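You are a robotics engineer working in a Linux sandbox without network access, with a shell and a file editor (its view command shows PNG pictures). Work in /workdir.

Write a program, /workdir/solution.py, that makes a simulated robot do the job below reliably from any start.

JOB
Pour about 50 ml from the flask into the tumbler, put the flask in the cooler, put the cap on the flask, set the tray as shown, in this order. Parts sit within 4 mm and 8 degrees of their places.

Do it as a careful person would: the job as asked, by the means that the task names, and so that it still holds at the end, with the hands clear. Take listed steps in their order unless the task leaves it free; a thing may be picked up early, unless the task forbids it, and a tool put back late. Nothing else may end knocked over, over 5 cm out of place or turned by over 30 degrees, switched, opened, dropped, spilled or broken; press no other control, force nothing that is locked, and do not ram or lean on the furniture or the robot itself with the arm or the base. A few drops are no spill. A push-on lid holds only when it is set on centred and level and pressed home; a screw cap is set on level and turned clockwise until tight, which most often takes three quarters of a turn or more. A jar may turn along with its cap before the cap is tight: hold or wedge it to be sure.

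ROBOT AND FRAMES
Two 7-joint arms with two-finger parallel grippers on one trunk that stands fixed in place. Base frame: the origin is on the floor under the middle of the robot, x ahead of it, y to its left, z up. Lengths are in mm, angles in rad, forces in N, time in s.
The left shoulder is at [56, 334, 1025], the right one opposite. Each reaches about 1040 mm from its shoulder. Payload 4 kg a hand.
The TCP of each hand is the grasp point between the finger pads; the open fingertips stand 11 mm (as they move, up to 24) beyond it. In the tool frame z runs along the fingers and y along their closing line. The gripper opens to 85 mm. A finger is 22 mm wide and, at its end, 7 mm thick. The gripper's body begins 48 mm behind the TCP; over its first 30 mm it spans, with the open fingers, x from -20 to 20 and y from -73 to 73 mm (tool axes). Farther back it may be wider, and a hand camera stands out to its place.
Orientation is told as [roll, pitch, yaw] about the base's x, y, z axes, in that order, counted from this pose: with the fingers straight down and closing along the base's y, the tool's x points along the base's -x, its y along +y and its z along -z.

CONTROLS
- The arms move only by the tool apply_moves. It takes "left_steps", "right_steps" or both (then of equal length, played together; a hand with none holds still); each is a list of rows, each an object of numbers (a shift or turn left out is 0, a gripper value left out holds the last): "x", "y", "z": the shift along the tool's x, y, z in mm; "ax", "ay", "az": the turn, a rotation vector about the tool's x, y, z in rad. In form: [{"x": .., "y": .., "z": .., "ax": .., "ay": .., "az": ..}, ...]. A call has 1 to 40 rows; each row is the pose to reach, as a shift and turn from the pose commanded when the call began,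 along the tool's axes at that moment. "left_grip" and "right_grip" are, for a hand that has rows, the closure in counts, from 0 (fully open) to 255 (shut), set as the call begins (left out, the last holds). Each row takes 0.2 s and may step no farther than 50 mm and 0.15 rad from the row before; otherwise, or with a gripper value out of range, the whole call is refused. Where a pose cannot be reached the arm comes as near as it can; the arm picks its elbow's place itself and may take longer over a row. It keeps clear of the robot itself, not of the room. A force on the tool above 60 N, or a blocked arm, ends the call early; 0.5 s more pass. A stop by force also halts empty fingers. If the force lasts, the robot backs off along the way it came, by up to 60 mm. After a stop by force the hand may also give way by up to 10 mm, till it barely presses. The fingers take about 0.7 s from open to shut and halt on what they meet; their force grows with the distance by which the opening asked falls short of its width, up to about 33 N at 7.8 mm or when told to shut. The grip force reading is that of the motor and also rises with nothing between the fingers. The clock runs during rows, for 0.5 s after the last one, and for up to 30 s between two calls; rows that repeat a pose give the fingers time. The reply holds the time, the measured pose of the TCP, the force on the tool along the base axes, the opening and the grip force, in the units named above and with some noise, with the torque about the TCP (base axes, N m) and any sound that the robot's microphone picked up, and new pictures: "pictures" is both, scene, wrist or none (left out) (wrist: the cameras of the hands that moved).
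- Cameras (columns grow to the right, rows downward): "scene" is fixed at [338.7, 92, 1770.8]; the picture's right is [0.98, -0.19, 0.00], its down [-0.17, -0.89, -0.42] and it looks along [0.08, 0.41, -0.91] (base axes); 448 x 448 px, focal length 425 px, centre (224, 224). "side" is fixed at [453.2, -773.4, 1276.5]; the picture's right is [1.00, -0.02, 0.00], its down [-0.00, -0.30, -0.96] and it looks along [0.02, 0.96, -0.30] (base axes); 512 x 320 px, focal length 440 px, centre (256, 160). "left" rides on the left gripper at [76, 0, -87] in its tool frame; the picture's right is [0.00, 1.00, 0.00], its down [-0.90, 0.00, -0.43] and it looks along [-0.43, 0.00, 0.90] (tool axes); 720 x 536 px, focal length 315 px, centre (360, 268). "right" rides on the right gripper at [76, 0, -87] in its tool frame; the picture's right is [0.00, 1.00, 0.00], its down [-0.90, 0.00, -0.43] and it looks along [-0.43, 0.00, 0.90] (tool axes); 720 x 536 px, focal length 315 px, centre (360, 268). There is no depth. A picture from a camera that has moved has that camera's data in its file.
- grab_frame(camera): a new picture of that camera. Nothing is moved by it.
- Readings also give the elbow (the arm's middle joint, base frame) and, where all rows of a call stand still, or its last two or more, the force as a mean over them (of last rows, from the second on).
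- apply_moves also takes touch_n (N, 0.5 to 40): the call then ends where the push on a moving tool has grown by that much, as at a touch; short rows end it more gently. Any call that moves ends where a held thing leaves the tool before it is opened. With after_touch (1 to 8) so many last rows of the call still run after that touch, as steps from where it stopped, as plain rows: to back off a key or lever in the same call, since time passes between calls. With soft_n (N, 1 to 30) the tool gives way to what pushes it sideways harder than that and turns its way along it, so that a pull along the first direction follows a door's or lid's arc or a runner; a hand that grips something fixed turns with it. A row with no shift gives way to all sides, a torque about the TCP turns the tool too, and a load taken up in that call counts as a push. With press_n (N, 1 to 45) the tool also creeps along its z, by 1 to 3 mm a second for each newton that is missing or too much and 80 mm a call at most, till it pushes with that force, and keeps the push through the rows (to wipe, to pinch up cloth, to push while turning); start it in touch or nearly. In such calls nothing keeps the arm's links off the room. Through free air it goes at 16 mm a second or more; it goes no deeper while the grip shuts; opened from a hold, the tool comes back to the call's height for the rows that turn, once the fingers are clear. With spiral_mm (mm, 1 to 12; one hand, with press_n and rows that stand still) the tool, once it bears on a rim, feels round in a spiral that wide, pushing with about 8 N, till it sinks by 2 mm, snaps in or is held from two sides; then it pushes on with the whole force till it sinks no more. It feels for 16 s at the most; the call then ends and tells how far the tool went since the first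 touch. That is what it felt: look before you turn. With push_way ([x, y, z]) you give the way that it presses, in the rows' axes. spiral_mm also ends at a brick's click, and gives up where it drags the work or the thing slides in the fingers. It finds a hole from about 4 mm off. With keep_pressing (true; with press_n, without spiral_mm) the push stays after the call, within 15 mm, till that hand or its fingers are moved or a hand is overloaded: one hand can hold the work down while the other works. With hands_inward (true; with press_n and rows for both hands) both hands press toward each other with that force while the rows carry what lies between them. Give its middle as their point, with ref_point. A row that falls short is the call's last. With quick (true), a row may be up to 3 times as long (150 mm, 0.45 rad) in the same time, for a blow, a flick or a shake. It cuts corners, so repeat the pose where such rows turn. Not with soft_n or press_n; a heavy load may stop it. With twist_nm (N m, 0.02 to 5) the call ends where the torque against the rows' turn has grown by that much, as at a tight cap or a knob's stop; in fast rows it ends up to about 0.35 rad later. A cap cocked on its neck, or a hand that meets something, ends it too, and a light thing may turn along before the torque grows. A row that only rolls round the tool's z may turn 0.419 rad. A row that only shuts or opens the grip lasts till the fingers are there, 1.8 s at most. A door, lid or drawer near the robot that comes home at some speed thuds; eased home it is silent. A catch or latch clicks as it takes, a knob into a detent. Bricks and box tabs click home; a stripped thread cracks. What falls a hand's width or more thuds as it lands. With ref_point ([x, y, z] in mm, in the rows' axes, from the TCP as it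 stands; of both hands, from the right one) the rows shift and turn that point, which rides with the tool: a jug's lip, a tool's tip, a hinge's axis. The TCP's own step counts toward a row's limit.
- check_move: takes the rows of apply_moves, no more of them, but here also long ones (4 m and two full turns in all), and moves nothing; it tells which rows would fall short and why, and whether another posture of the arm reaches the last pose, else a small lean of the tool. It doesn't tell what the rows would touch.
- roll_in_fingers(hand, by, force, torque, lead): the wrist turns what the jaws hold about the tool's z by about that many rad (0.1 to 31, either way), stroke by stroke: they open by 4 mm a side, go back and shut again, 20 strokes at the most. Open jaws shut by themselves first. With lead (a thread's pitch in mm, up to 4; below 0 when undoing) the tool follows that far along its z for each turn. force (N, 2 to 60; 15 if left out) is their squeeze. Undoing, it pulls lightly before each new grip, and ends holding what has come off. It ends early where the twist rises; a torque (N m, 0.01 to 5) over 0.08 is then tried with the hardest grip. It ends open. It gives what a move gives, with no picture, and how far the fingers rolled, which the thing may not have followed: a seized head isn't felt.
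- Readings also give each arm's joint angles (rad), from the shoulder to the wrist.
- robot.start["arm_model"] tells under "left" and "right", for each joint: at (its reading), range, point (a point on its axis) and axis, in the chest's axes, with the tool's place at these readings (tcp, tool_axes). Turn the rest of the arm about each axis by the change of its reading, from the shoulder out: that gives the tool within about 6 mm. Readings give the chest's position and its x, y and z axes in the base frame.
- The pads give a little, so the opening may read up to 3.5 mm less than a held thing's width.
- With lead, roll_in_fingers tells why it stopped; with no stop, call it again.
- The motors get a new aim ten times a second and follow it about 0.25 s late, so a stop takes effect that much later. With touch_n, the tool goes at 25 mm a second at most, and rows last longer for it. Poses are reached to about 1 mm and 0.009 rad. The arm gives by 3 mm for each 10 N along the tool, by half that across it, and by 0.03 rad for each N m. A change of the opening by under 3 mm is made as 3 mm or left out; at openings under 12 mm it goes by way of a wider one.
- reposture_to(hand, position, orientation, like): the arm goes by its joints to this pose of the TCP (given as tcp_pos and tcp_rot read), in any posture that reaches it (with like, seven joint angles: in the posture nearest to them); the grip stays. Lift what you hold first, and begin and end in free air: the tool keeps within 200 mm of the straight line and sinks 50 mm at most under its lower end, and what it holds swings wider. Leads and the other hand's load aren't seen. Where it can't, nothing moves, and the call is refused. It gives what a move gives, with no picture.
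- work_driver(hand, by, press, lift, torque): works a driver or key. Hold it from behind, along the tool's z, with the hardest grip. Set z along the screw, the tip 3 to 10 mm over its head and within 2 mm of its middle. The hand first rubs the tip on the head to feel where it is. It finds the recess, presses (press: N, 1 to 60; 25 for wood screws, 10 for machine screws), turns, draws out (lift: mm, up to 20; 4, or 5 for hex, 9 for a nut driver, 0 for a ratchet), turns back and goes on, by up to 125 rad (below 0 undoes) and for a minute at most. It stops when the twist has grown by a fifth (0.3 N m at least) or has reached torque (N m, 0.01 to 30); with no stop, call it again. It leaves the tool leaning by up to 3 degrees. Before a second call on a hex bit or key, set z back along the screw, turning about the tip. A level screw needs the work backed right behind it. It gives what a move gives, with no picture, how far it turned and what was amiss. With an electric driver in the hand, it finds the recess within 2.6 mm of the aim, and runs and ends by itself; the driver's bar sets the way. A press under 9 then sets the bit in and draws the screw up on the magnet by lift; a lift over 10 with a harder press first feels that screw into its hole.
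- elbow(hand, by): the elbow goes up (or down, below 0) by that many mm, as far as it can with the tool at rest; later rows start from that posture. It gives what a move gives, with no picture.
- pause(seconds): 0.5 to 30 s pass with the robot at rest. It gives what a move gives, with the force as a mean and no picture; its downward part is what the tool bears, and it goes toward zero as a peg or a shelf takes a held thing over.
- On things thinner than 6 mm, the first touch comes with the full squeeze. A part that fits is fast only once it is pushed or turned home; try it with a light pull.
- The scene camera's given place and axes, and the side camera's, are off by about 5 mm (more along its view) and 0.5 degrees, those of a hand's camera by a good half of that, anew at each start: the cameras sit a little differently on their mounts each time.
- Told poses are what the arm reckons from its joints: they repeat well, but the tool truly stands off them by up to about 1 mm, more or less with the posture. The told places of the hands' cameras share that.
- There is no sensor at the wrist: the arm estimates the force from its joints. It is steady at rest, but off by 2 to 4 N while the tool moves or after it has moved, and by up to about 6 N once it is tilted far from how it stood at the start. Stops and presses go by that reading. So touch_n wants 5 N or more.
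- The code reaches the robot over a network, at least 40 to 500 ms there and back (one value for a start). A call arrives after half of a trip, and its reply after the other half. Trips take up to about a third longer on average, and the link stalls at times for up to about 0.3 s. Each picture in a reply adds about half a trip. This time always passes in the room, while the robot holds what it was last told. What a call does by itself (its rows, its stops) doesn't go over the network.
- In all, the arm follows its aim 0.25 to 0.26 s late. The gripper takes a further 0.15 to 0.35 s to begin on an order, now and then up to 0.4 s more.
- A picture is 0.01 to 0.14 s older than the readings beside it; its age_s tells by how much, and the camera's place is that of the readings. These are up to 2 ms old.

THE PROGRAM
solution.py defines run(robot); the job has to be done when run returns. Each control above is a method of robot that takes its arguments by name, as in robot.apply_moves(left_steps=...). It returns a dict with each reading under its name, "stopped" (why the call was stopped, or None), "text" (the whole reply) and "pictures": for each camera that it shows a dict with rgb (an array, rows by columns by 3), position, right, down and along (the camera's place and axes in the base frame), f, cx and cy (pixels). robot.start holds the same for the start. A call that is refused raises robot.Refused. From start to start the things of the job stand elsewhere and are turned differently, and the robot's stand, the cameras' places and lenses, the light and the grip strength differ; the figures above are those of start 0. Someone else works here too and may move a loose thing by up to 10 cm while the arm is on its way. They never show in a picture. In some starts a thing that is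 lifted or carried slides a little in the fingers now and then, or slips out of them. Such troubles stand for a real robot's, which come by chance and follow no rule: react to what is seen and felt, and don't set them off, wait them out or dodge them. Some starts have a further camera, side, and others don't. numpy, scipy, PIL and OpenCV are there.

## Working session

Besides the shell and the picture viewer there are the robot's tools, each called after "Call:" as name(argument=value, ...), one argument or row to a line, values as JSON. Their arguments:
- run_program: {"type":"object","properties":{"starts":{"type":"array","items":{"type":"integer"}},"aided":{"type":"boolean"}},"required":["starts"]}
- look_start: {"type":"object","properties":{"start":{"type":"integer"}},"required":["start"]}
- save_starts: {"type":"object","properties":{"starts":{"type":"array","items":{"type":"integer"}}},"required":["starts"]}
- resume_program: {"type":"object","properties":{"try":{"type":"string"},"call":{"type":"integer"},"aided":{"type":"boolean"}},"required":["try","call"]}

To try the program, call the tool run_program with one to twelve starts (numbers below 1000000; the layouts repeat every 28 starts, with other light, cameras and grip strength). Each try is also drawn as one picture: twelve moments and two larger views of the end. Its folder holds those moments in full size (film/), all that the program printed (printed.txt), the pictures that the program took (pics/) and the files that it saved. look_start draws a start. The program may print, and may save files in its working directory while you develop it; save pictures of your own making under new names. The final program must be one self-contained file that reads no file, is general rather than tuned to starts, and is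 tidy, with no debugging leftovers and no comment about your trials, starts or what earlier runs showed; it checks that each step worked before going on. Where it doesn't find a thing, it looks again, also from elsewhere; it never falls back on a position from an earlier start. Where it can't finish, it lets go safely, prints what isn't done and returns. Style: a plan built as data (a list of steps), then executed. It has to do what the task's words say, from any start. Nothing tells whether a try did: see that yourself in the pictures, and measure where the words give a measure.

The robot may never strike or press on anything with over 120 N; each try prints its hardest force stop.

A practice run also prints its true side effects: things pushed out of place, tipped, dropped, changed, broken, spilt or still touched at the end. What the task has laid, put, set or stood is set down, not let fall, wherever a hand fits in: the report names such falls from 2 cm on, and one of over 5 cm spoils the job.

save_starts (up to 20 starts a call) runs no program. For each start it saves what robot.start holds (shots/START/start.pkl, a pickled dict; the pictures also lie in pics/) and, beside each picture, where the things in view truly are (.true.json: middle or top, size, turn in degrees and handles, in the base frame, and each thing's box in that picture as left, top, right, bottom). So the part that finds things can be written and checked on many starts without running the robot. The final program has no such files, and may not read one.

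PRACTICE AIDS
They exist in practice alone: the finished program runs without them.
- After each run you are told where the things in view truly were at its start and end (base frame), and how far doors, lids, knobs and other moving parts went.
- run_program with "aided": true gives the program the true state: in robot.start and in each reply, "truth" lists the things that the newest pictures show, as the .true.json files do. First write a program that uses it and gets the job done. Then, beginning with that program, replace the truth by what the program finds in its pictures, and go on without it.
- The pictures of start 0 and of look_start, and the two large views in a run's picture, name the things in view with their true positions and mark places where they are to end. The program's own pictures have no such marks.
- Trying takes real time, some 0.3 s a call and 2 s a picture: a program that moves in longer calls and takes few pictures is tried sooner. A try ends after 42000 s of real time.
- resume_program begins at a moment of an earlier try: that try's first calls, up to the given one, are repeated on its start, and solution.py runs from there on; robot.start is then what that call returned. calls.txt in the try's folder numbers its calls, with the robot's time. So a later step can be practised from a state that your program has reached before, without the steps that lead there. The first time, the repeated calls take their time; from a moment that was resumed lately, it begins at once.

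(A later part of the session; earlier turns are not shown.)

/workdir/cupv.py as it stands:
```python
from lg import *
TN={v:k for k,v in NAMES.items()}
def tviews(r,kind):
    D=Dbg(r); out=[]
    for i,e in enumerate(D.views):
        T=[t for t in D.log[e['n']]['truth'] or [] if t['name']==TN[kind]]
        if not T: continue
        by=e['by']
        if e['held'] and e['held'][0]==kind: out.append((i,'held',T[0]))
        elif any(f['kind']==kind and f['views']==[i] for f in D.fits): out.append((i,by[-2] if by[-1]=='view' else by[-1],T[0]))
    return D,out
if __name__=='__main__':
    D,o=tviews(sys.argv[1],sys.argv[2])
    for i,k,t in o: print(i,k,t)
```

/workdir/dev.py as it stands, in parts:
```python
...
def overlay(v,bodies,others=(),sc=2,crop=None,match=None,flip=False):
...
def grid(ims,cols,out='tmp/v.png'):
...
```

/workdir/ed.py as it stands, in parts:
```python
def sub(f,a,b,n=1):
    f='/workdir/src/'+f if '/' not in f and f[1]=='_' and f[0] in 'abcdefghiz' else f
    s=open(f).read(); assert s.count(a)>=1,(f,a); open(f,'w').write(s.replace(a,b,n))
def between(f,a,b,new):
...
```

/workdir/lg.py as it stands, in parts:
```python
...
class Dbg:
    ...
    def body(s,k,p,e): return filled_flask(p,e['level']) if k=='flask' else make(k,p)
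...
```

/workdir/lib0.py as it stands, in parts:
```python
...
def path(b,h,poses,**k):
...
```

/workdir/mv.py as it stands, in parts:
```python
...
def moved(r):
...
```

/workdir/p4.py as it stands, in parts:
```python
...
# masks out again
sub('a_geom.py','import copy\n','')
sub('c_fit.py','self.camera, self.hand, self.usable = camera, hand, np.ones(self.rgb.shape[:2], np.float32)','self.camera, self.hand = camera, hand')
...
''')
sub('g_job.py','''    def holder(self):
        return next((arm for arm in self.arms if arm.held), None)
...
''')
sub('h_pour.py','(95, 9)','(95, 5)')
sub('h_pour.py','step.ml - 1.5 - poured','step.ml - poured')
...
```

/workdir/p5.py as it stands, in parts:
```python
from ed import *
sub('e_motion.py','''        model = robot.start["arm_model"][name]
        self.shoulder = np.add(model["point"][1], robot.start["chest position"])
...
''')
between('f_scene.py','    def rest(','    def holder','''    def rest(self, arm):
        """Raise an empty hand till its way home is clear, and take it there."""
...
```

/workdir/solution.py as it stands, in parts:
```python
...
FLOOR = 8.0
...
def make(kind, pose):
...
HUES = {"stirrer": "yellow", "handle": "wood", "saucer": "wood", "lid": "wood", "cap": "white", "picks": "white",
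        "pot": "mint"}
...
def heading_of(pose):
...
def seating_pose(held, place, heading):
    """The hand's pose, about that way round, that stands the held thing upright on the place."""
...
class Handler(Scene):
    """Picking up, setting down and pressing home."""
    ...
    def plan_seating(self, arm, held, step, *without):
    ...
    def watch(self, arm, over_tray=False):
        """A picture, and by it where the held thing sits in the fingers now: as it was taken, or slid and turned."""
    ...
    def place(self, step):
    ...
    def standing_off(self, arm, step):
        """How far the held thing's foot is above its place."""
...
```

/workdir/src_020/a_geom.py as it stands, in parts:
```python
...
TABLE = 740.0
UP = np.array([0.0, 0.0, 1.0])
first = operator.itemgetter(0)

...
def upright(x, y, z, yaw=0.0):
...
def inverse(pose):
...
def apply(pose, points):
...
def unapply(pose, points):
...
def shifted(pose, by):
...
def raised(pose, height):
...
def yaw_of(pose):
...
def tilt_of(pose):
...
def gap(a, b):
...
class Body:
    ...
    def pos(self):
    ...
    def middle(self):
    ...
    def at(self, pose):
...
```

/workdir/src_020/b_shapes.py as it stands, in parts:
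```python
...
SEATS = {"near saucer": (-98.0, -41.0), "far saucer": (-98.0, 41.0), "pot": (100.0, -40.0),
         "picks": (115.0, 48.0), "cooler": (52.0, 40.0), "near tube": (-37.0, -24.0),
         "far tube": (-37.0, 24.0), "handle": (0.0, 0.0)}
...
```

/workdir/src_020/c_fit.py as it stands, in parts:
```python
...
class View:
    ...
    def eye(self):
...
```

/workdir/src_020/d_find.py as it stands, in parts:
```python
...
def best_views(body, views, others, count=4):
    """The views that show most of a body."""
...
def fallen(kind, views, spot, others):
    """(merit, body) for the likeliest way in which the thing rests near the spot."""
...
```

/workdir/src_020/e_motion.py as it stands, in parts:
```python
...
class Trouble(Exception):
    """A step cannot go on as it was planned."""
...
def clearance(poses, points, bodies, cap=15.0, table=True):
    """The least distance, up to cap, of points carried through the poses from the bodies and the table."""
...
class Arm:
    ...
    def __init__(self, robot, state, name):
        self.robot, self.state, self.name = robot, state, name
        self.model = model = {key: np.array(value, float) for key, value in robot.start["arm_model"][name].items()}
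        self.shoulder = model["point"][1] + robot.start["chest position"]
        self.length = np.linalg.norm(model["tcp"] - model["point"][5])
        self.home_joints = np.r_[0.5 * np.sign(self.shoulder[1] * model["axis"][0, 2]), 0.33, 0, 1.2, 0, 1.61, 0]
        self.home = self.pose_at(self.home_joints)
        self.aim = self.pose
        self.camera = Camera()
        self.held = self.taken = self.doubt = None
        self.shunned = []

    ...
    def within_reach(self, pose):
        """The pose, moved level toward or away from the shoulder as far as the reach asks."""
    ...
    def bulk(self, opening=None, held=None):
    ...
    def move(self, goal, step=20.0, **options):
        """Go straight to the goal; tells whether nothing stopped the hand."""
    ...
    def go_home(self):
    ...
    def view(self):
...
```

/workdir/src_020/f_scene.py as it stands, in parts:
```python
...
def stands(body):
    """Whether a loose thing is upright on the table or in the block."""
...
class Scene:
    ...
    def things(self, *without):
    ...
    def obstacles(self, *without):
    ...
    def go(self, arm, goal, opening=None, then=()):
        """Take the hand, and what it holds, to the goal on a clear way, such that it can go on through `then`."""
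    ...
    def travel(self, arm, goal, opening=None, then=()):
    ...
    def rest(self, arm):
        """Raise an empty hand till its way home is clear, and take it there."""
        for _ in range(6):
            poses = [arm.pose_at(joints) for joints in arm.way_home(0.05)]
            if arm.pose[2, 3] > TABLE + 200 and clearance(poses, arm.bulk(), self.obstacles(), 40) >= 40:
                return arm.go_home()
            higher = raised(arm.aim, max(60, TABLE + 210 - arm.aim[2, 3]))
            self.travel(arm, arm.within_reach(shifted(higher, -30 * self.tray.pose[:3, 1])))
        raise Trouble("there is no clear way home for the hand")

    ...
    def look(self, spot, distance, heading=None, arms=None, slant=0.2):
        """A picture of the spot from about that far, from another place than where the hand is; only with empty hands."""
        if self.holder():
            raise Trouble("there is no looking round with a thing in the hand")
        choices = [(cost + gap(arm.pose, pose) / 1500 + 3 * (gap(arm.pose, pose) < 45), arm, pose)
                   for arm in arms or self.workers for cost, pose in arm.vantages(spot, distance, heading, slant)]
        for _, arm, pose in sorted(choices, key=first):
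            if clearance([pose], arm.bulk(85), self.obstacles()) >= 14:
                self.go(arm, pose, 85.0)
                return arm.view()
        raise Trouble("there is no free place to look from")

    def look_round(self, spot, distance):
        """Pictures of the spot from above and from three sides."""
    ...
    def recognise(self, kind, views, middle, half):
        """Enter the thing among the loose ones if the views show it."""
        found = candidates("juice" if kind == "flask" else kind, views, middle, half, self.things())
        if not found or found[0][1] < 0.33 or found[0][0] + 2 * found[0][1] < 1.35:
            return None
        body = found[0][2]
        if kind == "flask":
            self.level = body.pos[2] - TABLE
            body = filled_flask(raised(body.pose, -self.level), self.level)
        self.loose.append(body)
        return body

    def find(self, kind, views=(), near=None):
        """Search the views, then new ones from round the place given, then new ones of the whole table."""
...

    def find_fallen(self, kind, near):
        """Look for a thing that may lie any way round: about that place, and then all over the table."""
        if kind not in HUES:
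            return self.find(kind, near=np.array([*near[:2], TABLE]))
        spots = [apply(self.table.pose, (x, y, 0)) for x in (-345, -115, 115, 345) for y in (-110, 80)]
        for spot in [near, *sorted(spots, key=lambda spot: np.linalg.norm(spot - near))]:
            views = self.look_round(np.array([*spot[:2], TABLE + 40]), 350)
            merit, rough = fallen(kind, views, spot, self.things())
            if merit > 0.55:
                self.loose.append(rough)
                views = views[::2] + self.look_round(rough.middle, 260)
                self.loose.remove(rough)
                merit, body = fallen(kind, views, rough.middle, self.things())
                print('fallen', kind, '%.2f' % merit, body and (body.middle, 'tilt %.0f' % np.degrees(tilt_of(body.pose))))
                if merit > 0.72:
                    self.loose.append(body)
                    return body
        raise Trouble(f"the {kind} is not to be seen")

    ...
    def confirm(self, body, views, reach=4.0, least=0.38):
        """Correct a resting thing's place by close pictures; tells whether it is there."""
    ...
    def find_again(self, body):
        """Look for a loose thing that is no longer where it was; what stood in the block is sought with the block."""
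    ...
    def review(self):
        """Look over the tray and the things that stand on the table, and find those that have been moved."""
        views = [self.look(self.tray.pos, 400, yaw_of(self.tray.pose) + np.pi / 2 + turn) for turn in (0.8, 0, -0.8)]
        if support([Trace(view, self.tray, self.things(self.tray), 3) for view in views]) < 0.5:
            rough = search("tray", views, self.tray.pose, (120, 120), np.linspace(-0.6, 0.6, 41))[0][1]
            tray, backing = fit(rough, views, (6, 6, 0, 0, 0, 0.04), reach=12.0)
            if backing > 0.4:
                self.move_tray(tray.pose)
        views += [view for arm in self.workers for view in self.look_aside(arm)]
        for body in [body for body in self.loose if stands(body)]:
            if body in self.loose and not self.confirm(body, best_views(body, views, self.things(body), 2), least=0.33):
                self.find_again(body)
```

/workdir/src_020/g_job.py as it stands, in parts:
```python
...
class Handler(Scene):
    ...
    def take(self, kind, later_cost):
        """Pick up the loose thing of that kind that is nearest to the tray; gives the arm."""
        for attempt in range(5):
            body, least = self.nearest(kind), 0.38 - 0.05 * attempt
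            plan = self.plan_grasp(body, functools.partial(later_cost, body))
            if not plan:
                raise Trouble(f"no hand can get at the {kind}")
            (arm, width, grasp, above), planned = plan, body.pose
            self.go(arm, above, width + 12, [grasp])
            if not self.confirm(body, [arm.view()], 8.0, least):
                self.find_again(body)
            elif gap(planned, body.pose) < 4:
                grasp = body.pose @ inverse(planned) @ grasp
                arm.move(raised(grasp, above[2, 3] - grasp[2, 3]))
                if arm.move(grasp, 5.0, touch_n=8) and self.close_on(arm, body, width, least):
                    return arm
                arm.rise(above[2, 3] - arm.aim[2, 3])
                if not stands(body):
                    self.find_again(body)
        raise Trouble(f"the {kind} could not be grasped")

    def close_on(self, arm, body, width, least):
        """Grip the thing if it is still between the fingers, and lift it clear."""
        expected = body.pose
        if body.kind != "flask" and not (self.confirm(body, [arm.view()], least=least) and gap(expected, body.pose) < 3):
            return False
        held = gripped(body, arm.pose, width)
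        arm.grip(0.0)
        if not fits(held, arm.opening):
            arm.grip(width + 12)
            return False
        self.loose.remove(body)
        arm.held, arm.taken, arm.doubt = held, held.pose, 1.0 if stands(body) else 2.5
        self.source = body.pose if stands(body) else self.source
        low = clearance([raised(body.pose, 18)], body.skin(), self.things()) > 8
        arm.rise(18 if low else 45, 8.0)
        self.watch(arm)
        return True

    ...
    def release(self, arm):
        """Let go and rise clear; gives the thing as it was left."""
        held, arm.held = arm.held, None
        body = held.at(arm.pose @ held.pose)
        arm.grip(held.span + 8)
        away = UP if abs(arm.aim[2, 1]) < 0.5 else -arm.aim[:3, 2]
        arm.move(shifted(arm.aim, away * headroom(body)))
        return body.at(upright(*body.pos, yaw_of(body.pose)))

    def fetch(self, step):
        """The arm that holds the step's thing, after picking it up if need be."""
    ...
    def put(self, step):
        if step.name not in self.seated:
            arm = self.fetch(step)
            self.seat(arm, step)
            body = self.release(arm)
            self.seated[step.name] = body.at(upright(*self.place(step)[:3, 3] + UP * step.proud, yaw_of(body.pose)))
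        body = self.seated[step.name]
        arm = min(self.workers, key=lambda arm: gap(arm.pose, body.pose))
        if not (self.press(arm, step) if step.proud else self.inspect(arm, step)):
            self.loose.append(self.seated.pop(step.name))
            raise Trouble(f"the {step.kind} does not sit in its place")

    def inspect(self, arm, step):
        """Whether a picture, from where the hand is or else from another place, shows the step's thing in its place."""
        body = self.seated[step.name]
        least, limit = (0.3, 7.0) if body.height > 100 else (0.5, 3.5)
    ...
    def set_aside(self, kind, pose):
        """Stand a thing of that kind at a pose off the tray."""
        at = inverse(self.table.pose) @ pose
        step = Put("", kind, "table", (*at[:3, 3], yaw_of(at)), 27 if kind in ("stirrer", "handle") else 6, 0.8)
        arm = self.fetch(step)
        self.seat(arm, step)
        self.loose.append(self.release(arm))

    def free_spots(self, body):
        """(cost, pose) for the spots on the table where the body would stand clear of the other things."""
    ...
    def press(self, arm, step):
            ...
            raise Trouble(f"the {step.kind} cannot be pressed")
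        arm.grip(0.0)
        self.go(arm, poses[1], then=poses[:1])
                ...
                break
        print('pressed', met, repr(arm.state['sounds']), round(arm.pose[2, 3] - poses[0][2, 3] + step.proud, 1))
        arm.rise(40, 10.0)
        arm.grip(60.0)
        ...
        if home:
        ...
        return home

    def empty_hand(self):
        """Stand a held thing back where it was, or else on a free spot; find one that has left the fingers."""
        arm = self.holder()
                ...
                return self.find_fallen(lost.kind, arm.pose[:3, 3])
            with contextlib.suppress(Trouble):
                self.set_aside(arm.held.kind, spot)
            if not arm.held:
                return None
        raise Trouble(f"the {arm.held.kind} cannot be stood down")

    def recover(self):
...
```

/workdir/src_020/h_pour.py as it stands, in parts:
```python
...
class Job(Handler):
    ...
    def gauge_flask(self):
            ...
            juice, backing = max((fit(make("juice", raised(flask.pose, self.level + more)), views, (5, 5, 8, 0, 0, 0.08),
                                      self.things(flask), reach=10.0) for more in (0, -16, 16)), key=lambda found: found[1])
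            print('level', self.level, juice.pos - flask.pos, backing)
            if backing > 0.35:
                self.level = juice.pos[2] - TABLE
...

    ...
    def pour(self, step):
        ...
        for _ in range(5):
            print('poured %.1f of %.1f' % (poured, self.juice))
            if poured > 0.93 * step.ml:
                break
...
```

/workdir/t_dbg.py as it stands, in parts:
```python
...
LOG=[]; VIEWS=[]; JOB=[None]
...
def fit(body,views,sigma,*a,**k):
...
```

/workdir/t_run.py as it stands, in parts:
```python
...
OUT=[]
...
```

```bash
cd /workdir && python - <<'E'
import sys; sys.path.insert(0,'/workdir')
from ed import *
# looking: try further vantages
between('f_scene.py','''        for _, arm, pose in sorted(choices, key=first):''','''        raise Trouble("there is no free place to look from")''','''        free = (choice for choice in sorted(choices, key=first)
                if clearance(choice[2:], choice[1].bulk(85), self.obstacles()) >= 14)
        for _, arm, pose in itertools.islice(free, 6):
            with contextlib.suppress(NoWay):
                self.go(arm, pose, 85.0)
                return arm.view()
''')
sub('f_scene.py','''                return arm.go_home()
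            higher = raised(arm.aim, max(60, TABLE + 210 - arm.aim[2, 3]))
            self.travel(arm, arm.within_reach(shifted(higher, -30 * self.tray.pose[:3, 1])))
''','''                with contextlib.suppress(Trouble):
                    return arm.go_home()
            else:
                higher = raised(arm.aim, max(60, TABLE + 210 - arm.aim[2, 3]))
                self.travel(arm, arm.within_reach(shifted(higher, -30 * self.tray.pose[:3, 1])))
''')
sub('f_scene.py','''                print('fallen', kind, '%.2f' % merit, body and (body.middle, 'tilt %.0f' % np.degrees(tilt_of(body.pose))))
''','')
between('f_scene.py','''        for body in [body for body in self.loose if stands(body)]:''',None,'''        for body in list(self.loose):
            chosen = best_views(body, views, self.things(body), 2)
            if body in self.loose and not (stands(body) and self.confirm(body, chosen, least=0.33)):
                self.find_again(body)
''')
sub('f_scene.py','"""Look over the tray and the things that stand on the table, and find those that have been moved."""','"""Look over the tray and the loose things, and find anew those that have been moved or have fallen."""')
sub('e_motion.py','self.held = self.taken = self.doubt = None','self.held = self.taken = self.pickup = self.doubt = None')
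sub('g_job.py','''        arm.held, arm.taken, arm.doubt = held, held.pose, 1.0 if stands(body) else 2.5
''','''        arm.held, arm.taken, arm.pickup, arm.doubt = held, held.pose, arm.pose, 1.0 if stands(body) else 2.5
''')
sub('g_job.py','''        return body.at(upright(*body.pos, yaw_of(body.pose)))

''','''        return body

''')
sub('g_job.py','''        self.loose.append(self.release(arm))

''','''        body = self.release(arm)
        self.loose.append(body.at(upright(*body.pos, yaw_of(body.pose))))

    def lay_back(self, arm):
        """Lower the held thing to where it was taken, as it lay there, and let go."""
        self.go(arm, raised(arm.pickup, 45), then=[arm.pickup])
        arm.move(raised(arm.pickup, -3), 3.0, touch_n=6)
        arm.shunned.append(arm.pickup)
        self.loose.append(self.release(arm))

''')
sub('g_job.py','''        raise Trouble(f"the {arm.held.kind} cannot be stood down")
''','''        return self.lay_back(arm)
''')
sub('g_job.py','"""Stand a held thing back where it was, or else on a free spot; find one that has left the fingers."""','"""Stand a held thing where it stood or on a free spot, or else lay it back; find one that has left the fingers."""')
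sub('g_job.py','''        print('pressed', met, repr(arm.state['sounds']), round(arm.pose[2, 3] - poses[0][2, 3] + step.proud, 1))
''','')
sub('h_pour.py','''            print('level', self.level, juice.pos - flask.pos, backing)
''','')
sub('h_pour.py','''            print('poured %.1f of %.1f' % (poured, self.juice))
''','')
E
grep -n "print" src/*.py; awk 'length>120{print FILENAME": "FNR": "length}' src/*.py | wc -l;  awk 'length>130{print FILENAME": "FNR": "length}' src/*.py; which pyflakes flake8 ruff black; python -m pyflakes --version
```

```text
src/g_job.py:380:                print(f"The {arm.held.kind} stays in the {arm.name} hand: it could not be stood down safely.")
src/h_pour.py:150:        print(f"The tumbler holds about {poured:.0f} ml.")
src/z_plan.py:49:            print(f"{step.name}: {trouble}; trying again")
src/z_plan.py:60:        print(f"Stopped: {trouble}. Not done: {', '.join(step.name for step in left)}.")
32which: no pyflakes in (/usr/local/sbin:/usr/local/bin:/usr/sbin:/usr/bin:/sbin:/bin)
which: no flake8 in (/usr/local/sbin:/usr/local/bin:/usr/sbin:/usr/bin:/sbin:/bin)
which: no ruff in (/usr/local/sbin:/usr/local/bin:/usr/sbin:/usr/bin:/sbin:/bin)
which: no black in (/usr/local/sbin:/usr/local/bin:/usr/sbin:/usr/bin:/sbin:/bin)
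python3.13: No module named pyflakes
```

```bash
cd /workdir && python - <<'E'
import sys; sys.path.insert(0,'/workdir')
from ed import *
sub('f_scene.py','''    def find_fallen(self, kind, near):
        """Look for a thing that may lie any way round: about that place, and then all over the table."""
        if kind not in HUES:
            return self.find(kind, near=np.array([*near[:2], TABLE]))
''','''    def find_perched(self, kind, near):
        """The vessel, if it stands about that place on the tray or on a saucer, maybe on a rim."""
        if (np.abs(unapply(self.tray.pose, near)[:2]) > (145, 90)).any():
            return None
        views = self.look_round(near + UP * 50, 280)
        poses = [upright(*near + by, yaw_of(self.tray.pose))
                 for by in itertools.product((-10, 0, 10), (-10, 0, 10), (FLOOR, FLOOR + 12))]
        body, backing = max((fit(make(kind, pose), views, (5, 5, 2, 0.08, 0.08, 0.05), self.things(),
                                 pivot=apply(pose, (0, 0, 60)), reach=8.0) for pose in poses), key=second)
        if backing < 0.55:
            return None
        self.loose.append(body)
        return body

    def find_fallen(self, kind, near):
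        """Look for a thing that may lie any way round: about that place, and then all over the table."""
        if kind not in HUES:
            below = np.array([*near[:2], TABLE])
            return self.find_perched(kind, below) or self.find(kind, near=below)
''')
sub('a_geom.py','first = operator.itemgetter(0)','first, second = operator.itemgetter(0), operator.itemgetter(1)')
sub('h_pour.py','key=lambda found: found[1])','key=second)')
sub('f_scene.py','''            if body in self.loose and not (stands(body) and self.confirm(body, chosen, least=0.33)):''','''            if body in self.loose and not self.confirm(body, chosen, least=0.33 if stands(body) else 0.6):''')
E
cat > t_perch.py <<'E'

_seat=Handler.seat; PERCHED=set(); PR=np.random.default_rng(5)
def seat(self,arm,step):
    if step.kind not in ('cap','saucer','cup','tumbler','pot','lid','picks') or not step.name or step.name in PERCHED: return _seat(self,arm,step)
    PERCHED.add(step.name); heading=heading_of(self.plan_seating(arm,arm.held,step)[1][0])
    a=int(abs(arm.aim[0,3])*1000)%628/100; off=np.array([np.cos(a),np.sin(a),0])*(step.play+2.5)
    over=lambda h: raised(seating_pose(arm.held,shifted(self.place(step),off),heading),h)
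    self.go(arm,over(step.approach),then=[over(0)]); self.watch(arm,True); arm.move(over(step.rim+4),3.)
    arm.move(over(-8),1.5,touch_n=5); print('perch',step.name,len(LOG),'%.1f'%self.standing_off(arm,step))
Handler.seat=seat
E
cat > t_say.py <<'E'

_ji=juice_in
def juice_in(t,v):
    m=_ji(t,v); OUT.append('ml%.0f'%m); return m
E
cat src/*.py t_dbg.py t_run.py t_say.py t_perch.py > solution.py && python -c "import solution" && python fake.py 2 2>&1 | tail -1
```

```text
2 50s 1501rows l45:1.2 l45:0.5 l0:0.3 l0:1.2 l0:1.3 l0:0.0 l0:0.0 l0:0.3 l11:0.0 l11:1.4 l29:0.2 l20:0.4 l17:0.3 
```

Call:
run_program(
  starts=[7,9,10],
  aided=true,
)

```text
start 7: the program ran to its end; ended at 1734 s after 744 calls; force stops 0; side effects: none; picture: runs/021_start7/film.png
truly, at the start (base frame, mm): flask middle [723.0, -352.0, 809.0], turned 142.0 degrees; tumbler middle [602.0, -445.0, 774.0], turned -164.0 degrees; cooler top [701.0, -87.0, 748.0], turned 90.0 degrees; bamboo drinks tray middle [661.0, -35.0, 760.0], turned -90.0 degrees; wooden saucer middle [559.0, 174.0, 748.0], turned -96.0 degrees; wooden saucer middle [672.0, 179.0, 748.0], turned -96.0 degrees; blue tea cup middle [803.0, 257.0, 774.0], turned -143.0 degrees; drink stirrer middle [621.0, 298.0, 799.0], turned -95.0 degrees; drink stirrer middle [669.0, 294.0, 799.0], turned -95.0 degrees; smoked plum pot middle [721.0, -443.0, 758.0], turned -80.0 degrees; toothpick pot middle [643.0, -347.0, 769.0], turned -101.0 degrees; wooden pot lid middle [685.0, -236.0, 755.0], turned -131.0 degrees; carrying handle middle [649.0, 336.0, 833.0], turned -95.0 degrees; cap middle [581.0, -257.0, 748.0], turned -13.0 degrees
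truly, at the end (base frame, mm): flask middle [704.0, -85.0, 817.0], turned 180.0 degrees; tumbler middle [620.0, 65.0, 796.0], turned -120.0 degrees; cooler top [702.0, -87.0, 748.0], turned 90.0 degrees; bamboo drinks tray middle [662.0, -35.0, 760.0], turned -90.0 degrees; wooden saucer middle [620.0, 63.0, 756.0], turned -127.0 degrees; wooden saucer middle [703.0, 63.0, 756.0], turned -125.0 degrees; blue tea cup middle [702.0, 60.0, 797.0], turned 168.0 degrees; drink stirrer middle [638.0, -1.0, 802.0], turned 179.0 degrees; drink stirrer middle [687.0, 1.0, 802.0], turned 180.0 degrees; smoked plum pot middle [622.0, -135.0, 766.0], turned -2.0 degrees; toothpick pot middle [710.0, -150.0, 777.0], turned 29.0 degrees; wooden pot lid middle [622.0, -135.0, 793.0], turned -149.0 degrees; carrying handle middle [662.0, -35.0, 836.0], turned -90.0 degrees; scrubbing brush middle [465.0, -570.0, 779.0], turned -90.0 degrees; folded blue t-shirt middle [485.0, 536.0, 770.0], turned -89.0 degrees; handle divider middle [610.0, -545.0, 809.0], turned -90.0 degrees
The tumbler holds about 48 ml.
perch cap on the flask 128 14.0
cap on the flask: the cap does not sit in its place; trying again
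cap on the flask: no hand can get at the cap; trying again
perch far saucer 496 5.5
perch near saucer 513 5.7
perch cup on the far saucer 533 5.2
cup on the far saucer: the cup does not sit in its place; trying again
perch tumbler on the near saucer 604 5.2
perch plum pot 621 5.2
perch lid on the pot 638 4.8
perch toothpick pot 661 11.9
finding t 35 | ml0 | ml45 | ml48 | juice int 59 | flask in  12 1.3 | cap on th 373 0.0 | far sauce 20 1.8 | near sauc 20 0.4 | cup on th 68 2.4 | tumbler o 20 3.2 | plum pot 17 0.8 | lid on th 23 0.0 | toothpick 17 0.2 | far stirr 25 2.5 | near stir 21 2.3 | handle 29 0.0

start 9: the program ran to its end; ended at 832 s after 451 calls; force stops 0; side effects: none; picture: runs/021_start9/film.png
truly, at the start (base frame, mm): flask middle [360.0, -728.0, 809.0], turned 124.0 degrees; tumbler middle [290.0, -552.0, 774.0], turned -135.0 degrees; cooler top [512.0, -491.0, 748.0], turned 43.0 degrees; bamboo drinks tray middle [523.0, -427.0, 760.0], turned -137.0 degrees; wooden saucer middle [599.0, -213.0, 748.0], turned 96.0 degrees; wooden saucer middle [704.0, -318.0, 748.0], turned -110.0 degrees; blue tea cup middle [851.0, -178.0, 774.0], turned -46.0 degrees; drink stirrer middle [718.0, -219.0, 799.0], turned -137.0 degrees; drink stirrer middle [751.0, -254.0, 799.0], turned -137.0 degrees; smoked plum pot middle [375.0, -582.0, 758.0], turned 162.0 degrees; toothpick pot middle [376.0, -361.0, 769.0], turned 50.0 degrees; wooden pot lid middle [218.0, -671.0, 755.0], turned 83.0 degrees; carrying handle middle [764.0, -209.0, 833.0], turned -137.0 degrees; cap middle [345.0, -413.0, 748.0], turned -32.0 degrees; leaflet middle [706.0, -550.0, 873.0], turned -134.0 degrees; drilled block middle [750.0, -221.0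, 756.0], turned -47.0 degrees
truly, at the end (base frame, mm): flask middle [515.0, -494.0, 817.0], turned 134.0 degrees; tumbler middle [565.0, -332.0, 796.0], turned -89.0 degrees; cooler top [513.0, -492.0, 748.0], turned 43.0 degrees; bamboo drinks tray middle [523.0, -427.0, 760.0], turned -137.0 degrees; wooden saucer middle [566.0, -331.0, 756.0], turned 79.0 degrees; wooden saucer middle [622.0, -389.0, 756.0], turned -111.0 degrees; blue tea cup middle [624.0, -389.0, 794.0], turned 13.0 degrees; drink stirrer middle [566.0, -418.0, 802.0], turned 133.0 degrees; drink stirrer middle [534.0, -385.0, 802.0], turned -136.0 degrees; smoked plum pot middle [424.0, -467.0, 766.0], turned -140.0 degrees; toothpick pot middle [465.0, -545.0, 781.0], turned 65.0 degrees; wooden pot lid middle [424.0, -467.0, 794.0], turned 95.0 degrees; carrying handle middle [523.0, -427.0, 836.0], turned -136.0 degrees; cap middle [515.0, -494.0, 881.0], turned 24.0 degrees; leaflet middle [706.0, -550.0, 873.0], turned -134.0 degrees
The tumbler holds about 47 ml.
perch cap on the flask 92 1.9
perch far saucer 116 6.0
perch near saucer 133 5.3
near saucer: the saucer does not sit in its place; trying again
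perch cup on the far saucer 247 1.2
cup on the far saucer: the cup does not sit in its place; trying again
perch tumbler on the near saucer 312 4.2
perch plum pot 329 5.5
perch lid on the pot 349 9.6
perch toothpick pot 372 13.3
finding t 25 | ml0 | ml34 | ml47 | juice int 40 | flask in  12 2.2 | cap on th 25 0.0 | far sauce 17 1.0 | near sauc 114 1.3 | cup on th 65 0.4 | tumbler o 17 1.1 | plum pot 20 0.3 | lid on th 23 0.0 | toothpick 20 0.6 | far stirr 22 0.3 | near stir 21 1.0 | handle 28 0.0

start 10: the program ran to its end; ended at 1082 s after 647 calls; force stops 0; side effects: none; picture: runs/021_start10/film.png
truly, at the start (base frame, mm): flask middle [527.0, -320.0, 809.0], turned -179.0 degrees; tumbler middle [533.0, -241.0, 774.0], turned -3.0 degrees; cooler top [660.0, -97.0, 748.0], turned 90.0 degrees; bamboo drinks tray middle [620.0, -45.0, 760.0], turned -90.0 degrees; wooden saucer middle [477.0, 100.0, 748.0], turned -19.0 degrees; wooden saucer middle [579.0, 157.0, 748.0], turned -63.0 degrees; blue tea cup middle [789.0, 286.0, 774.0], turned 130.0 degrees; drink stirrer middle [576.0, 270.0, 799.0], turned -90.0 degrees; drink stirrer middle [624.0, 270.0, 799.0], turned -90.0 degrees; smoked plum pot middle [613.0, -265.0, 758.0], turned 71.0 degrees; toothpick pot middle [557.0, -398.0, 769.0], turned -167.0 degrees; wooden pot lid middle [782.0, -380.0, 755.0], turned 98.0 degrees; carrying handle middle [600.0, 310.0, 833.0], turned -90.0 degrees; cap middle [493.0, -453.0, 748.0], turned -117.0 degrees; handle divider middle [560.0, -545.0, 809.0], turned -90.0 degrees; scrubbing brush middle [415.0, -570.0, 779.0], turned -90.0 degrees
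truly, at the end (base frame, mm): flask middle [661.0, -96.0, 817.0], turned 91.0 degrees; tumbler middle [579.0, 56.0, 796.0], turned 18.0 degrees; cooler top [660.0, -97.0, 748.0], turned 90.0 degrees; bamboo drinks tray middle [620.0, -45.0, 760.0], turned -90.0 degrees; wooden saucer middle [579.0, 54.0, 756.0], turned -50.0 degrees; wooden saucer middle [662.0, 53.0, 756.0], turned -65.0 degrees; blue tea cup middle [664.0, 54.0, 794.0], turned 100.0 degrees; drink stirrer middle [597.0, -9.0, 802.0], turned -30.0 degrees; drink stirrer middle [645.0, -10.0, 802.0], turned -180.0 degrees; smoked plum pot middle [582.0, -144.0, 766.0], turned 130.0 degrees; toothpick pot middle [669.0, -160.0, 777.0], turned -22.0 degrees; wooden pot lid middle [582.0, -145.0, 794.0], turned 117.0 degrees; carrying handle middle [620.0, -45.0, 836.0], turned -90.0 degrees; handle divider middle [560.0, -545.0, 809.0], turned -90.0 degrees; scrubbing brush middle [415.0, -570.0, 779.0], turned -90.0 degrees; folded blue t-shirt middle [435.0, 536.0, 770.0], turned -89.0 degrees
The tumbler holds about 48 ml.
perch cap on the flask 109 13.4
perch far saucer 148 5.9
perch near saucer 165 5.7
near saucer: the saucer does not sit in its place; trying again
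perch cup on the far saucer 246 5.8
cup on the far saucer: the cup does not sit in its place; trying again
perch tumbler on the near saucer 335 4.5
perch plum pot 352 5.7
perch lid on the pot 369 -0.1
perch toothpick pot 393 13.9
handle: the handle does not sit in its place; trying again
handle: the handle does not sit in its place; trying again
finding t 38 | ml0 | ml43 | ml48 | juice int 39 | flask in  12 0.6 | cap on th 30 0.0 | far sauce 32 3.2 | near sauc 81 1.5 | cup on th 85 0.6 | tumbler o 21 1.9 | plum pot 17 1.1 | lid on th 23 0.0 | toothpick 18 0.3 | far stirr 25 2.3 | near stir 21 1.0 | handle 200 0.0
```

```bash
cd /workdir && cat > t1.py <<'E'
from cupv import *
for r in ('021_start7','021_start9','021_start10'):
    D=Dbg(r)
    for i,e in enumerate(D.views):
        if 'inspect' not in e['by'] and 'inspect' not in D.log[e['n']]['by']: continue
        F=[f for f in D.fits if f['views']==[i] and f['by']=='confirm']
        if not F or F[0]['kind'] in('flask','stirrer'): continue
        f=F[0]; K=f['kind']; T=min([t for t in D.log[e['n']]['truth'] if t['name']==TN[K]],key=lambda t:np.linalg.norm(t['centre']-f['before'][:3,3]))
        v=D.view(i); TT=[x for x in D.fits if x['views']==[i] and x['kind']=='tray']; ch=TT[-1]['after']@inverse(TT[0]['before']) if TT and TT[-1]['s']>.5 else np.eye(4)
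        b=make(K,f['after']); others=[t for t in v.things if gap(t.pose,f['before'])>6 or t.kind!=K]
        for t in others:
            if t.kind=='tray' or t.pos[2]>746: t.pose=ch@t.pose
        tray=[t for t in others if t.kind=='tray'][0]
        S=min([apply(tray.pose,(*p,0)) for p in SEATS.values()],key=lambda p:np.linalg.norm((p-b.pos)[:2])); S[2]=b.middle[2]
        c,sc=fit(b,[v],(2.5,2.5,1.5,.08,.08,0),others,pivot=b.middle,reach=6.)
        print(r[9:],i,K,'s %.2f off %.1f | free s %.2f off %.1f dz %.1f tilt %.1f | true off %.1f dz %.1f tilt %d'%(f['s'],np.linalg.norm(b.middle-S),sc,np.linalg.norm(c.middle-S),c.middle[2]-S[2],np.degrees(tilt_of(c.pose)),np.linalg.norm((T['centre']-S)[:2]),T['centre'][2]-S[2],T['tilt']))
    print([(t['name'][:8],t['centre'],t['tilt']) for t in [e for e in D.log if e['truth']][-3]['truth'] if t['name'] in('tumbler','blue tea cup','toothpick pot')])
E
python t1.py; cat > t2.py <<'E'
from lg import *
D=Dbg('021_start10')
for e in D.log[455:]:
    by=[x for x in e['by'] if x not in('play','follow','call','view','<module>')][-2:]
    if e['control']=='apply_moves' and ({'seat','press','release'}&set(by)) and 'go' not in by:
        T=[(t['centre'],t['tilt']) for t in e['truth'] or () if t['name']=='carrying handle']
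        print(e['n'],'/'.join(by),e['pose'][:3,3].round(1).tolist(),e['open'],{k:v for k,v in e['opt'].items() if 'way' not in k},np.round(e['force']).astype(int).tolist(),str(e['extra'].get('stopped',''))[:20],e['extra'].get('heard',''),T)
E
python t2.py | cut -c1-210
```

```text
7 105 saucer s 0.58 off 1.8 | free s 0.79 off 2.1 dz 1.0 tilt 4.1 | true off 2.7 dz 3.1 tilt 5
7 110 saucer s 0.48 off 2.9 | free s 0.72 off 3.0 dz 1.2 tilt 4.4 | true off 3.0 dz 3.3 tilt 6
7 111 saucer s 0.77 off 0.4 | free s 0.77 off 0.5 dz -0.2 tilt 0.0 | true off 3.0 dz 3.6 tilt 6
7 116 cup s 0.60 off 2.8 | free s 0.83 off 2.6 dz 2.2 tilt 4.5 | true off 1.6 dz 3.4 tilt 5
7 130 cup s 0.52 off 0.7 | free s 0.81 off 3.5 dz 2.2 tilt 6.4 | true off 3.7 dz 3.2 tilt 8
7 135 tumbler s 0.60 off 3.5 | free s 0.64 off 3.6 dz 0.2 tilt 3.5 | true off 4.5 dz 4.9 tilt 2
7 140 pot s 0.51 off 0.8 | free s 0.86 off 3.6 dz 2.7 tilt 6.4 | true off 2.4 dz 3.1 tilt 6
7 149 picks s 0.83 off 0.2 | free s 0.87 off 1.3 dz 1.2 tilt 1.2 | true off 0.9 dz -0.1 tilt 0
[('tumbler', [620.0, 65.0, 796.0], 7), ('blue tea', [702.0, 60.0, 797.0], 8), ('toothpic', [710.0, -150.0, 777.0], 0)]
9 26 saucer s 0.56 off 1.0 | free s 0.78 off 2.0 dz 1.4 tilt 4.0 | true off 2.3 dz 2.4 tilt 5
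9 31 saucer s 0.70 off 5.4 | free s 0.69 off 5.5 dz -0.2 tilt 0.7 | true off 3.1 dz 3.4 tilt 5
9 67 saucer s 0.77 off 1.3 | free s 0.80 off 1.4 dz 0.3 tilt 0.8 | true off 1.3 dz 0.7 tilt 0
9 72 cup s 0.81 off 3.6 | free s 0.83 off 3.6 dz 0.4 tilt 0.3 | true off 4.2 dz 0.3 tilt 0
9 86 cup s 0.82 off 1.1 | free s 0.83 off 1.3 dz 0.1 tilt 0.3 | true off 0.3 dz 0.4 tilt 0
9 91 tumbler s 0.68 off 1.4 | free s 0.72 off 2.4 dz 1.6 tilt 4.4 | true off 2.9 dz 2.1 tilt 6
9 96 pot s 0.43 off 1.0 | free s 0.79 off 2.9 dz 2.5 tilt 5.6 | true off 1.6 dz 2.3 tilt 5
9 97 pot s 0.78 off 0.3 | free s 0.83 off 1.1 dz 0.9 tilt 1.5 | true off 1.7 dz 2.0 tilt 5
9 106 picks s 0.31 off 3.0 | free s 0.32 off 3.3 dz 0.1 tilt 1.6 | true off 9.1 dz 4.4 tilt 22
9 107 picks s 0.53 off 0.6 | free s 0.53 off 0.6 dz 0.1 tilt 0.0 | true off 9.2 dz 4.3 tilt 22
[('tumbler', [565.0, -332.0, 796.0], 6), ('blue tea', [624.0, -389.0, 794.0], 0), ('toothpic', [465.0, -545.0, 781.0], 22)]
10 33 saucer s 0.62 off 3.2 | free s 0.78 off 3.9 dz 1.6 tilt 4.5 | true off 3.6 dz 3.2 tilt 7
10 38 saucer s 0.66 off 5.4 | free s 0.67 off 5.5 dz -0.1 tilt 0.6 | true off 3.5 dz 3.1 tilt 5
10 58 saucer s 0.81 off 1.5 | free s 0.82 off 1.5 dz 0.3 tilt 1.0 | true off 1.1 dz 0.3 tilt 0
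10 63 cup s 0.46 off 2.3 | free s 0.52 off 3.6 dz 0.7 tilt 3.3 | true off 3.5 dz 5.3 tilt 1
10 64 cup s 0.32 off 0.8 | free s 0.56 off 2.9 dz 1.9 tilt 1.9 | true off 3.4 dz 5.6 tilt 1
10 82 cup s 0.87 off 3.0 | free s 0.87 off 3.2 dz 0.3 tilt 0.2 | true off 2.9 dz 0.4 tilt 0
10 87 tumbler s 0.63 off 0.9 | free s 0.70 off 2.7 dz -0.2 tilt 4.8 | true off 3.3 dz 1.8 tilt 6
10 92 pot s 0.85 off 1.1 | free s 0.86 off 1.3 dz 0.3 tilt 1.0 | true off 0.8 dz -0.1 tilt 0
10 101 picks s 0.82 off 0.3 | free s 0.86 off 1.2 dz 1.2 tilt 1.0 | true off 1.0 dz -0.4 tilt 0
[('tumbler', [579.0, 56.0, 796.0], 6), ('blue tea', [664.0, 54.0, 794.0], 0), ('toothpic', [669.0, -160.0, 777.0], 0)]
455 seat/move [617.6, -41.2, 947.1] 20.9 {'touch_n': 6} [-1, -1, -1]   [([619.0, -50.0, 857.0], 4)]
457 seat/move [617.6, -41.2, 947.3] 20.9 {} [-1, -1, -1]   [([619.0, -51.0, 858.0], 4)]
458 seat/move [617.4, -41.4, 943.4] 20.9 {'touch_n': 6} [-2, -1, 0] stopped in row 8 (le  [([619.0, -51.0, 854.0], 4)]
462 seat/move [617.0, -42.1, 960.6] 20.9 {} [-3, -1, -1]   [([619.0, -52.0, 871.0], 5)]
463 seat/move [617.3, -42.1, 925.5] 20.9 {'touch_n': 6} [-1, -1, 1] stopped in row 29 (l  [([619.0, -53.0, 836.0], 5)]
465 release/grip [617.4, -42.2, 925.6] 29.2 {'left_grip': 169} [0, -1, 1]   [([618.0, -52.0, 836.0], 6)]
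466 release/move [617.3, -41.8, 960.7] 29.2 {} [-1, -1, 0]   [([618.0, -52.0, 836.0], 6)]
467 press/grip [617.2, -41.8, 960.6] 0.0 {'left_grip': 254} [-1, -1, 0]   [([618.0, -52.0, 836.0], 6)]
470 press/move [625.9, -48.7, 948.2] 0.0 {'touch_n': 6} [-2, 0, 4]   [([618.0, -52.0, 836.0], 6)]
472 press/grip [625.7, -48.4, 984.1] 59.6 {'left_grip': 76} [-2, -1, 1]   [([618.0, -52.0, 836.0], 6)]
514 seat/move [619.9, -49.0, 964.6] 20.9 {} [-1, 0, -1]   [([623.0, -49.0, 870.0], 5)]
515 seat/move [619.6, -48.4, 950.0] 20.9 {'touch_n': 6} [-1, 0, 5]   [([622.0, -49.0, 856.0], 5)]
517 seat/move [619.1, -48.6, 949.9] 20.9 {} [1, 0, 2]   [([622.0, -49.0, 856.0], 5)]
518 seat/move [619.8, -47.8, 949.1] 20.9 {'touch_n': 6} [0, 1, 1] stopped in row 6 (ri  [([621.0, -49.0, 855.0], 5)]
519 seat/move [622.7, -47.3, 947.2] 20.9 {'touch_n': 11} [0, 0, -1] stopped in row 10 (r  [([623.0, -49.0, 853.0], 6)]
523 seat/move [618.5, -49.2, 965.5] 20.9 {} [0, 0, -1]   [([615.0, -53.0, 872.0], 7)]
524 seat/move [617.8, -48.4, 963.3] 20.9 {'touch_n': 6} [-1, 1, 0] stopped in row 6 (ri  [([615.0, -52.0, 870.0], 7)]
525 seat/move [618.1, -47.2, 963.0] 20.9 {'touch_n': 11} [-1, 1, 2] stopped in row 7 (ri  [([615.0, -52.0, 870.0], 8)]
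529 seat/move [619.7, -50.3, 981.1] 20.9 {} [-1, 0, -2]   [([620.0, -56.0, 888.0], 8)]
530 seat/move [619.9, -49.5, 960.2] 20.9 {'touch_n': 6} [0, 0, 0] stopped in row 18 (r  [([621.0, -55.0, 867.0], 8)]
531 seat/move [620.1, -49.3, 960.1] 20.9 {'touch_n': 11} [-2, 1, 2] stopped in row 7 (ri  [([621.0, -56.0, 867.0], 9)]
535 seat/move [618.7, -49.4, 977.6] 20.9 {} [-1, 0, 0]   [([620.0, -54.0, 884.0], 8)]
536 seat/move [618.3, -49.5, 959.8] 20.9 {'touch_n': 6} [-1, 1, 2] stopped in row 17 (r  [([619.0, -54.0, 867.0], 8)]
537 seat/move [618.0, -49.1, 959.0] 20.3 {'touch_n': 11} [-1, 1, 1] stopped in row 9 (ri  [([620.0, -55.0, 866.0], 9)]
541 seat/move [620.1, -49.5, 976.8] 20.3 {} [0, 1, -1]   [([623.0, -56.0, 884.0], 9)]
542 seat/move [621.1, -49.1, 930.9] 20.3 {'touch_n': 6} [1, 1, 2] stopped in row 35 (r  [([625.0, -55.0, 838.0], 9)]
544 release/grip [620.0, -48.9, 930.8] 28.4 {'right_grip': 169} [0, 0, 1]   [([630.0, -53.0, 835.0], 11)]
545 release/move [620.2, -49.2, 966.1] 28.4 {} [0, 0, -1]   [([646.0, -10.0, 796.0], 56)]
546 press/grip [620.3, -49.2, 966.2] 0.0 {'right_grip': 254} [0, 0, -1]   [([646.0, -10.0, 796.0], 56)]
549 press/move [619.4, -45.0, 943.0] 0.0 {'touch_n': 6} [-1, 0, 0]   [([646.0, -10.0, 796.0], 56)]
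551 press/grip [619.1, -45.0, 982.3] 60.5 {'right_grip': 76} [0, 0, 0]   [([646.0, -10.0, 796.0], 56)]
625 seat/move [618.8, -58.0, 959.7] 20.9 {} [1, 2, -1]   [([620.0, -45.0, 873.0], 0)]
626 seat/move [619.0, -57.7, 943.3] 20.9 {'touch_n': 6} [1, 1, -1]   [([620.0, -44.0, 857.0], 0)]
628 seat/move [619.1, -57.7, 943.5] 20.9 {} [1, 1, -1]   [([620.0, -44.0, 857.0], 0)]
629 seat/move [619.3, -57.7, 923.6] 20.9 {'touch_n': 6} [2, 1, 1] stopped in row 18 (r  [([620.0, -44.0, 837.0], 0)]
631 release/grip [618.4, -57.8, 923.4] 28.4 {'right_grip': 169} [1, 1, 0]   [([621.0, -45.0, 837.0], 0)]
632 release/move [610.4, -86.4, 942.7] 28.4 {} [1, 2, -1]   [([620.0, -44.0, 837.0], 0)]
633 press/grip [610.4, -86.3, 942.6] 0.0 {'right_grip': 254} [1, 2, -1]   [([620.0, -44.0, 837.0], 0)]
637 press/move [620.1, -44.2, 948.4] 0.0 {'touch_n': 6} [0, 0, 1] stopped in row 10 (r  [([620.0, -45.0, 837.0], 0)]
638 put/press [620.3, -43.3, 948.2] 0.0 {'press_n': 15} [-2, -1, 15]   [([621.0, -44.0, 837.0], 0)]
639 put/press [620.5, -43.3, 947.1] 0.0 {'press_n': 25} [-5, -1, 25]  snap [([620.0, -44.0, 836.0], 0)]
641 press/grip [620.1, -43.4, 967.0] 60.5 {'right_grip': 76} [-1, -1, -2]   [([620.0, -45.0, 836.0], 0)]
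```

```bash
cd /workdir && cat > t1.py <<'E'
from cupv import *
D=Dbg('021_start10'); I=[]
for i,e in enumerate(D.views):
    if 435<e['n']<545 and (e['held'] or 'close_on' in e['by']):
        F=[f for f in D.fits if f['views']==[i] and f['kind']=='handle']; T=[t for t in D.log[e['n']]['truth'] if t['name']=='carrying handle']
        T=T[0] if T else dict(centre=[0,0,0],tilt=-1,yaw=0)
        print(i,e['n'],e['side'][0],' '.join('%.2f %s t%.0f y%.0f|'%(f['s'],(make('handle',f['after']).middle-T['centre']).round().astype(int).tolist(),np.degrees(tilt_of(f['after'])),np.degrees(yaw_of(f['after']))) for f in F).replace(', ',','),'T tilt',T['tilt'],T['yaw'],T['centre']); I.append(i)
ims=[]
for i in I[:6]:
    v=D.view(i); F=[f for f in D.fits if f['views']==[i] and f['kind']=='handle']; f=max(zip(F,(0,.12,.27)),key=lambda a:a[0]['s']-a[1])[0]
    im=overlay(v,[make('handle',f['after'])],[],sc=.72,flip=True); cv2.putText(im,str(i),(5,20),0,.7,(255,255,0),2); ims.append(im)
grid(ims,3)
E
python t1.py
```

```text
114 438 l  T tilt 0 -90.0 [599.0, 310.0, 833.0]
117 447 l 0.64 [1,0,0] t0 y-90| T tilt 0 -90.0 [599.0, 310.0, 833.0]
118 450 l 0.63 [0,0,0] t0 y-90| 0.64 [0,0,0] t0 y-90| 0.55 [1,0,-3] t0 y-90| T tilt 0 -90.0 [600.0, 311.0, 878.0]
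119 453 l 0.38 [1,6,0] t0 y-90| 0.42 [3,6,-2] t3 y-90| 0.45 [3,5,-3] t3 y-91| T tilt 5 -90.0 [619.0, -51.0, 874.0]
120 456 l 0.47 [2,5,0] t0 y-90| 0.45 [2,5,0] t0 y-90| 0.47 [3,5,-2] t1 y-89| T tilt 4 -90.0 [619.0, -50.0, 857.0]
121 459 l 0.45 [1,6,0] t0 y-90| 0.46 [2,6,0] t0 y-90| 0.49 [6,6,-1] t3 y-89| T tilt 4 -90.0 [619.0, -51.0, 854.0]
122 461 l 0.40 [1,6,-1] t0 y-90| 0.44 [4,5,-3] t4 y-89| 0.45 [1,6,-3] t1 y-90| T tilt 4 -90.0 [619.0, -51.0, 872.0]
123 464 l 0.45 [1,7,0] t0 y-90| 0.46 [2,7,0] t1 y-90| 0.44 [2,7,-2] t1 y-90| T tilt 5 -90.0 [619.0, -53.0, 836.0]
133 507 r 0.48 [-1,7,3] t1 y-90| T tilt 6 -90.0 [618.0, -52.0, 836.0]
134 510 r 0.50 [-2,5,5] t2 y-89| 0.49 [0,7,4] t1 y-90| 0.52 [0,7,3] t1 y-90| T tilt 6 -90.0 [617.0, -52.0, 880.0]
135 513 r 0.49 [-2,5,5] t0 y-91| 0.50 [-3,5,5] t0 y-90| 0.51 [-3,6,3] t1 y-90| T tilt 5 -91.0 [623.0, -50.0, 870.0]
136 516 r 0.49 [-2,5,4] t0 y-90| 0.45 [0,4,5] t1 y-90| 0.49 [-1,5,2] t1 y-90| T tilt 5 -91.0 [622.0, -49.0, 856.0]
137 520 r 0.48 [0,7,4] t1 y-91| 0.46 [-2,6,6] t2 y-90| 0.41 [-2,5,-4] t2 y-90| T tilt 6 -90.0 [623.0, -49.0, 853.0]
138 522 r 0.42 [5,8,4] t3 y-90| 0.51 [-1,6,6] t1 y-91| 0.42 [-1,8,0] t0 y-91| T tilt 5 -90.0 [623.0, -49.0, 872.0]
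139 526 r 0.48 [-1,10,3] t3 y-90| 0.48 [-1,9,3] t3 y-90| 0.43 [4,12,-1] t2 y-90| T tilt 8 -90.0 [615.0, -52.0, 870.0]
140 528 r 0.51 [0,10,4] t3 y-91| 0.50 [0,11,4] t3 y-91| 0.49 [0,11,1] t2 y-90| T tilt 8 -90.0 [615.0, -54.0, 887.0]
141 532 r 0.58 [-3,10,3] t2 y-89| 0.55 [-3,10,3] t2 y-89| 0.55 [-3,11,2] t2 y-89| T tilt 9 -89.0 [621.0, -56.0, 867.0]
142 534 r 0.53 [0,10,3] t1 y-89| 0.56 [-3,11,2] t2 y-89| 0.56 [-3,11,2] t2 y-89| T tilt 9 -89.0 [621.0, -57.0, 885.0]
143 538 r 0.41 [0,11,3] t2 y-90| 0.55 [-3,11,3] t1 y-89| 0.53 [-3,11,1] t1 y-89| T tilt 9 -90.0 [620.0, -55.0, 866.0]
144 540 r 0.41 [0,10,3] t1 y-90| 0.54 [-3,11,3] t2 y-90| 0.51 [-3,11,0] t1 y-90| T tilt 8 -90.0 [619.0, -56.0, 884.0]
145 543 r 0.36 [3,10,3] t3 y-90| 0.45 [-5,11,2] t1 y-90| 0.40 [-3,11,-1] t0 y-90| T tilt 9 -91.0 [625.0, -55.0, 838.0]Traceback (most recent call last):
  File "/workdir/t1.py", line 10, in <module>
    v=D.view(i); F=[f for f in D.fits if f['views']==[i] and f['kind']=='handle']; f=max(zip(F,(0,.12,.27)),key=lambda a:a[0]['s']-a[1])[0]
                                                                                     ~~~^^^^^^^^^^^^^^^^^^^^^^^^^^^^^^^^^^^^^^^^^^^^^^^^
ValueError: max() iterable argument is empty
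```

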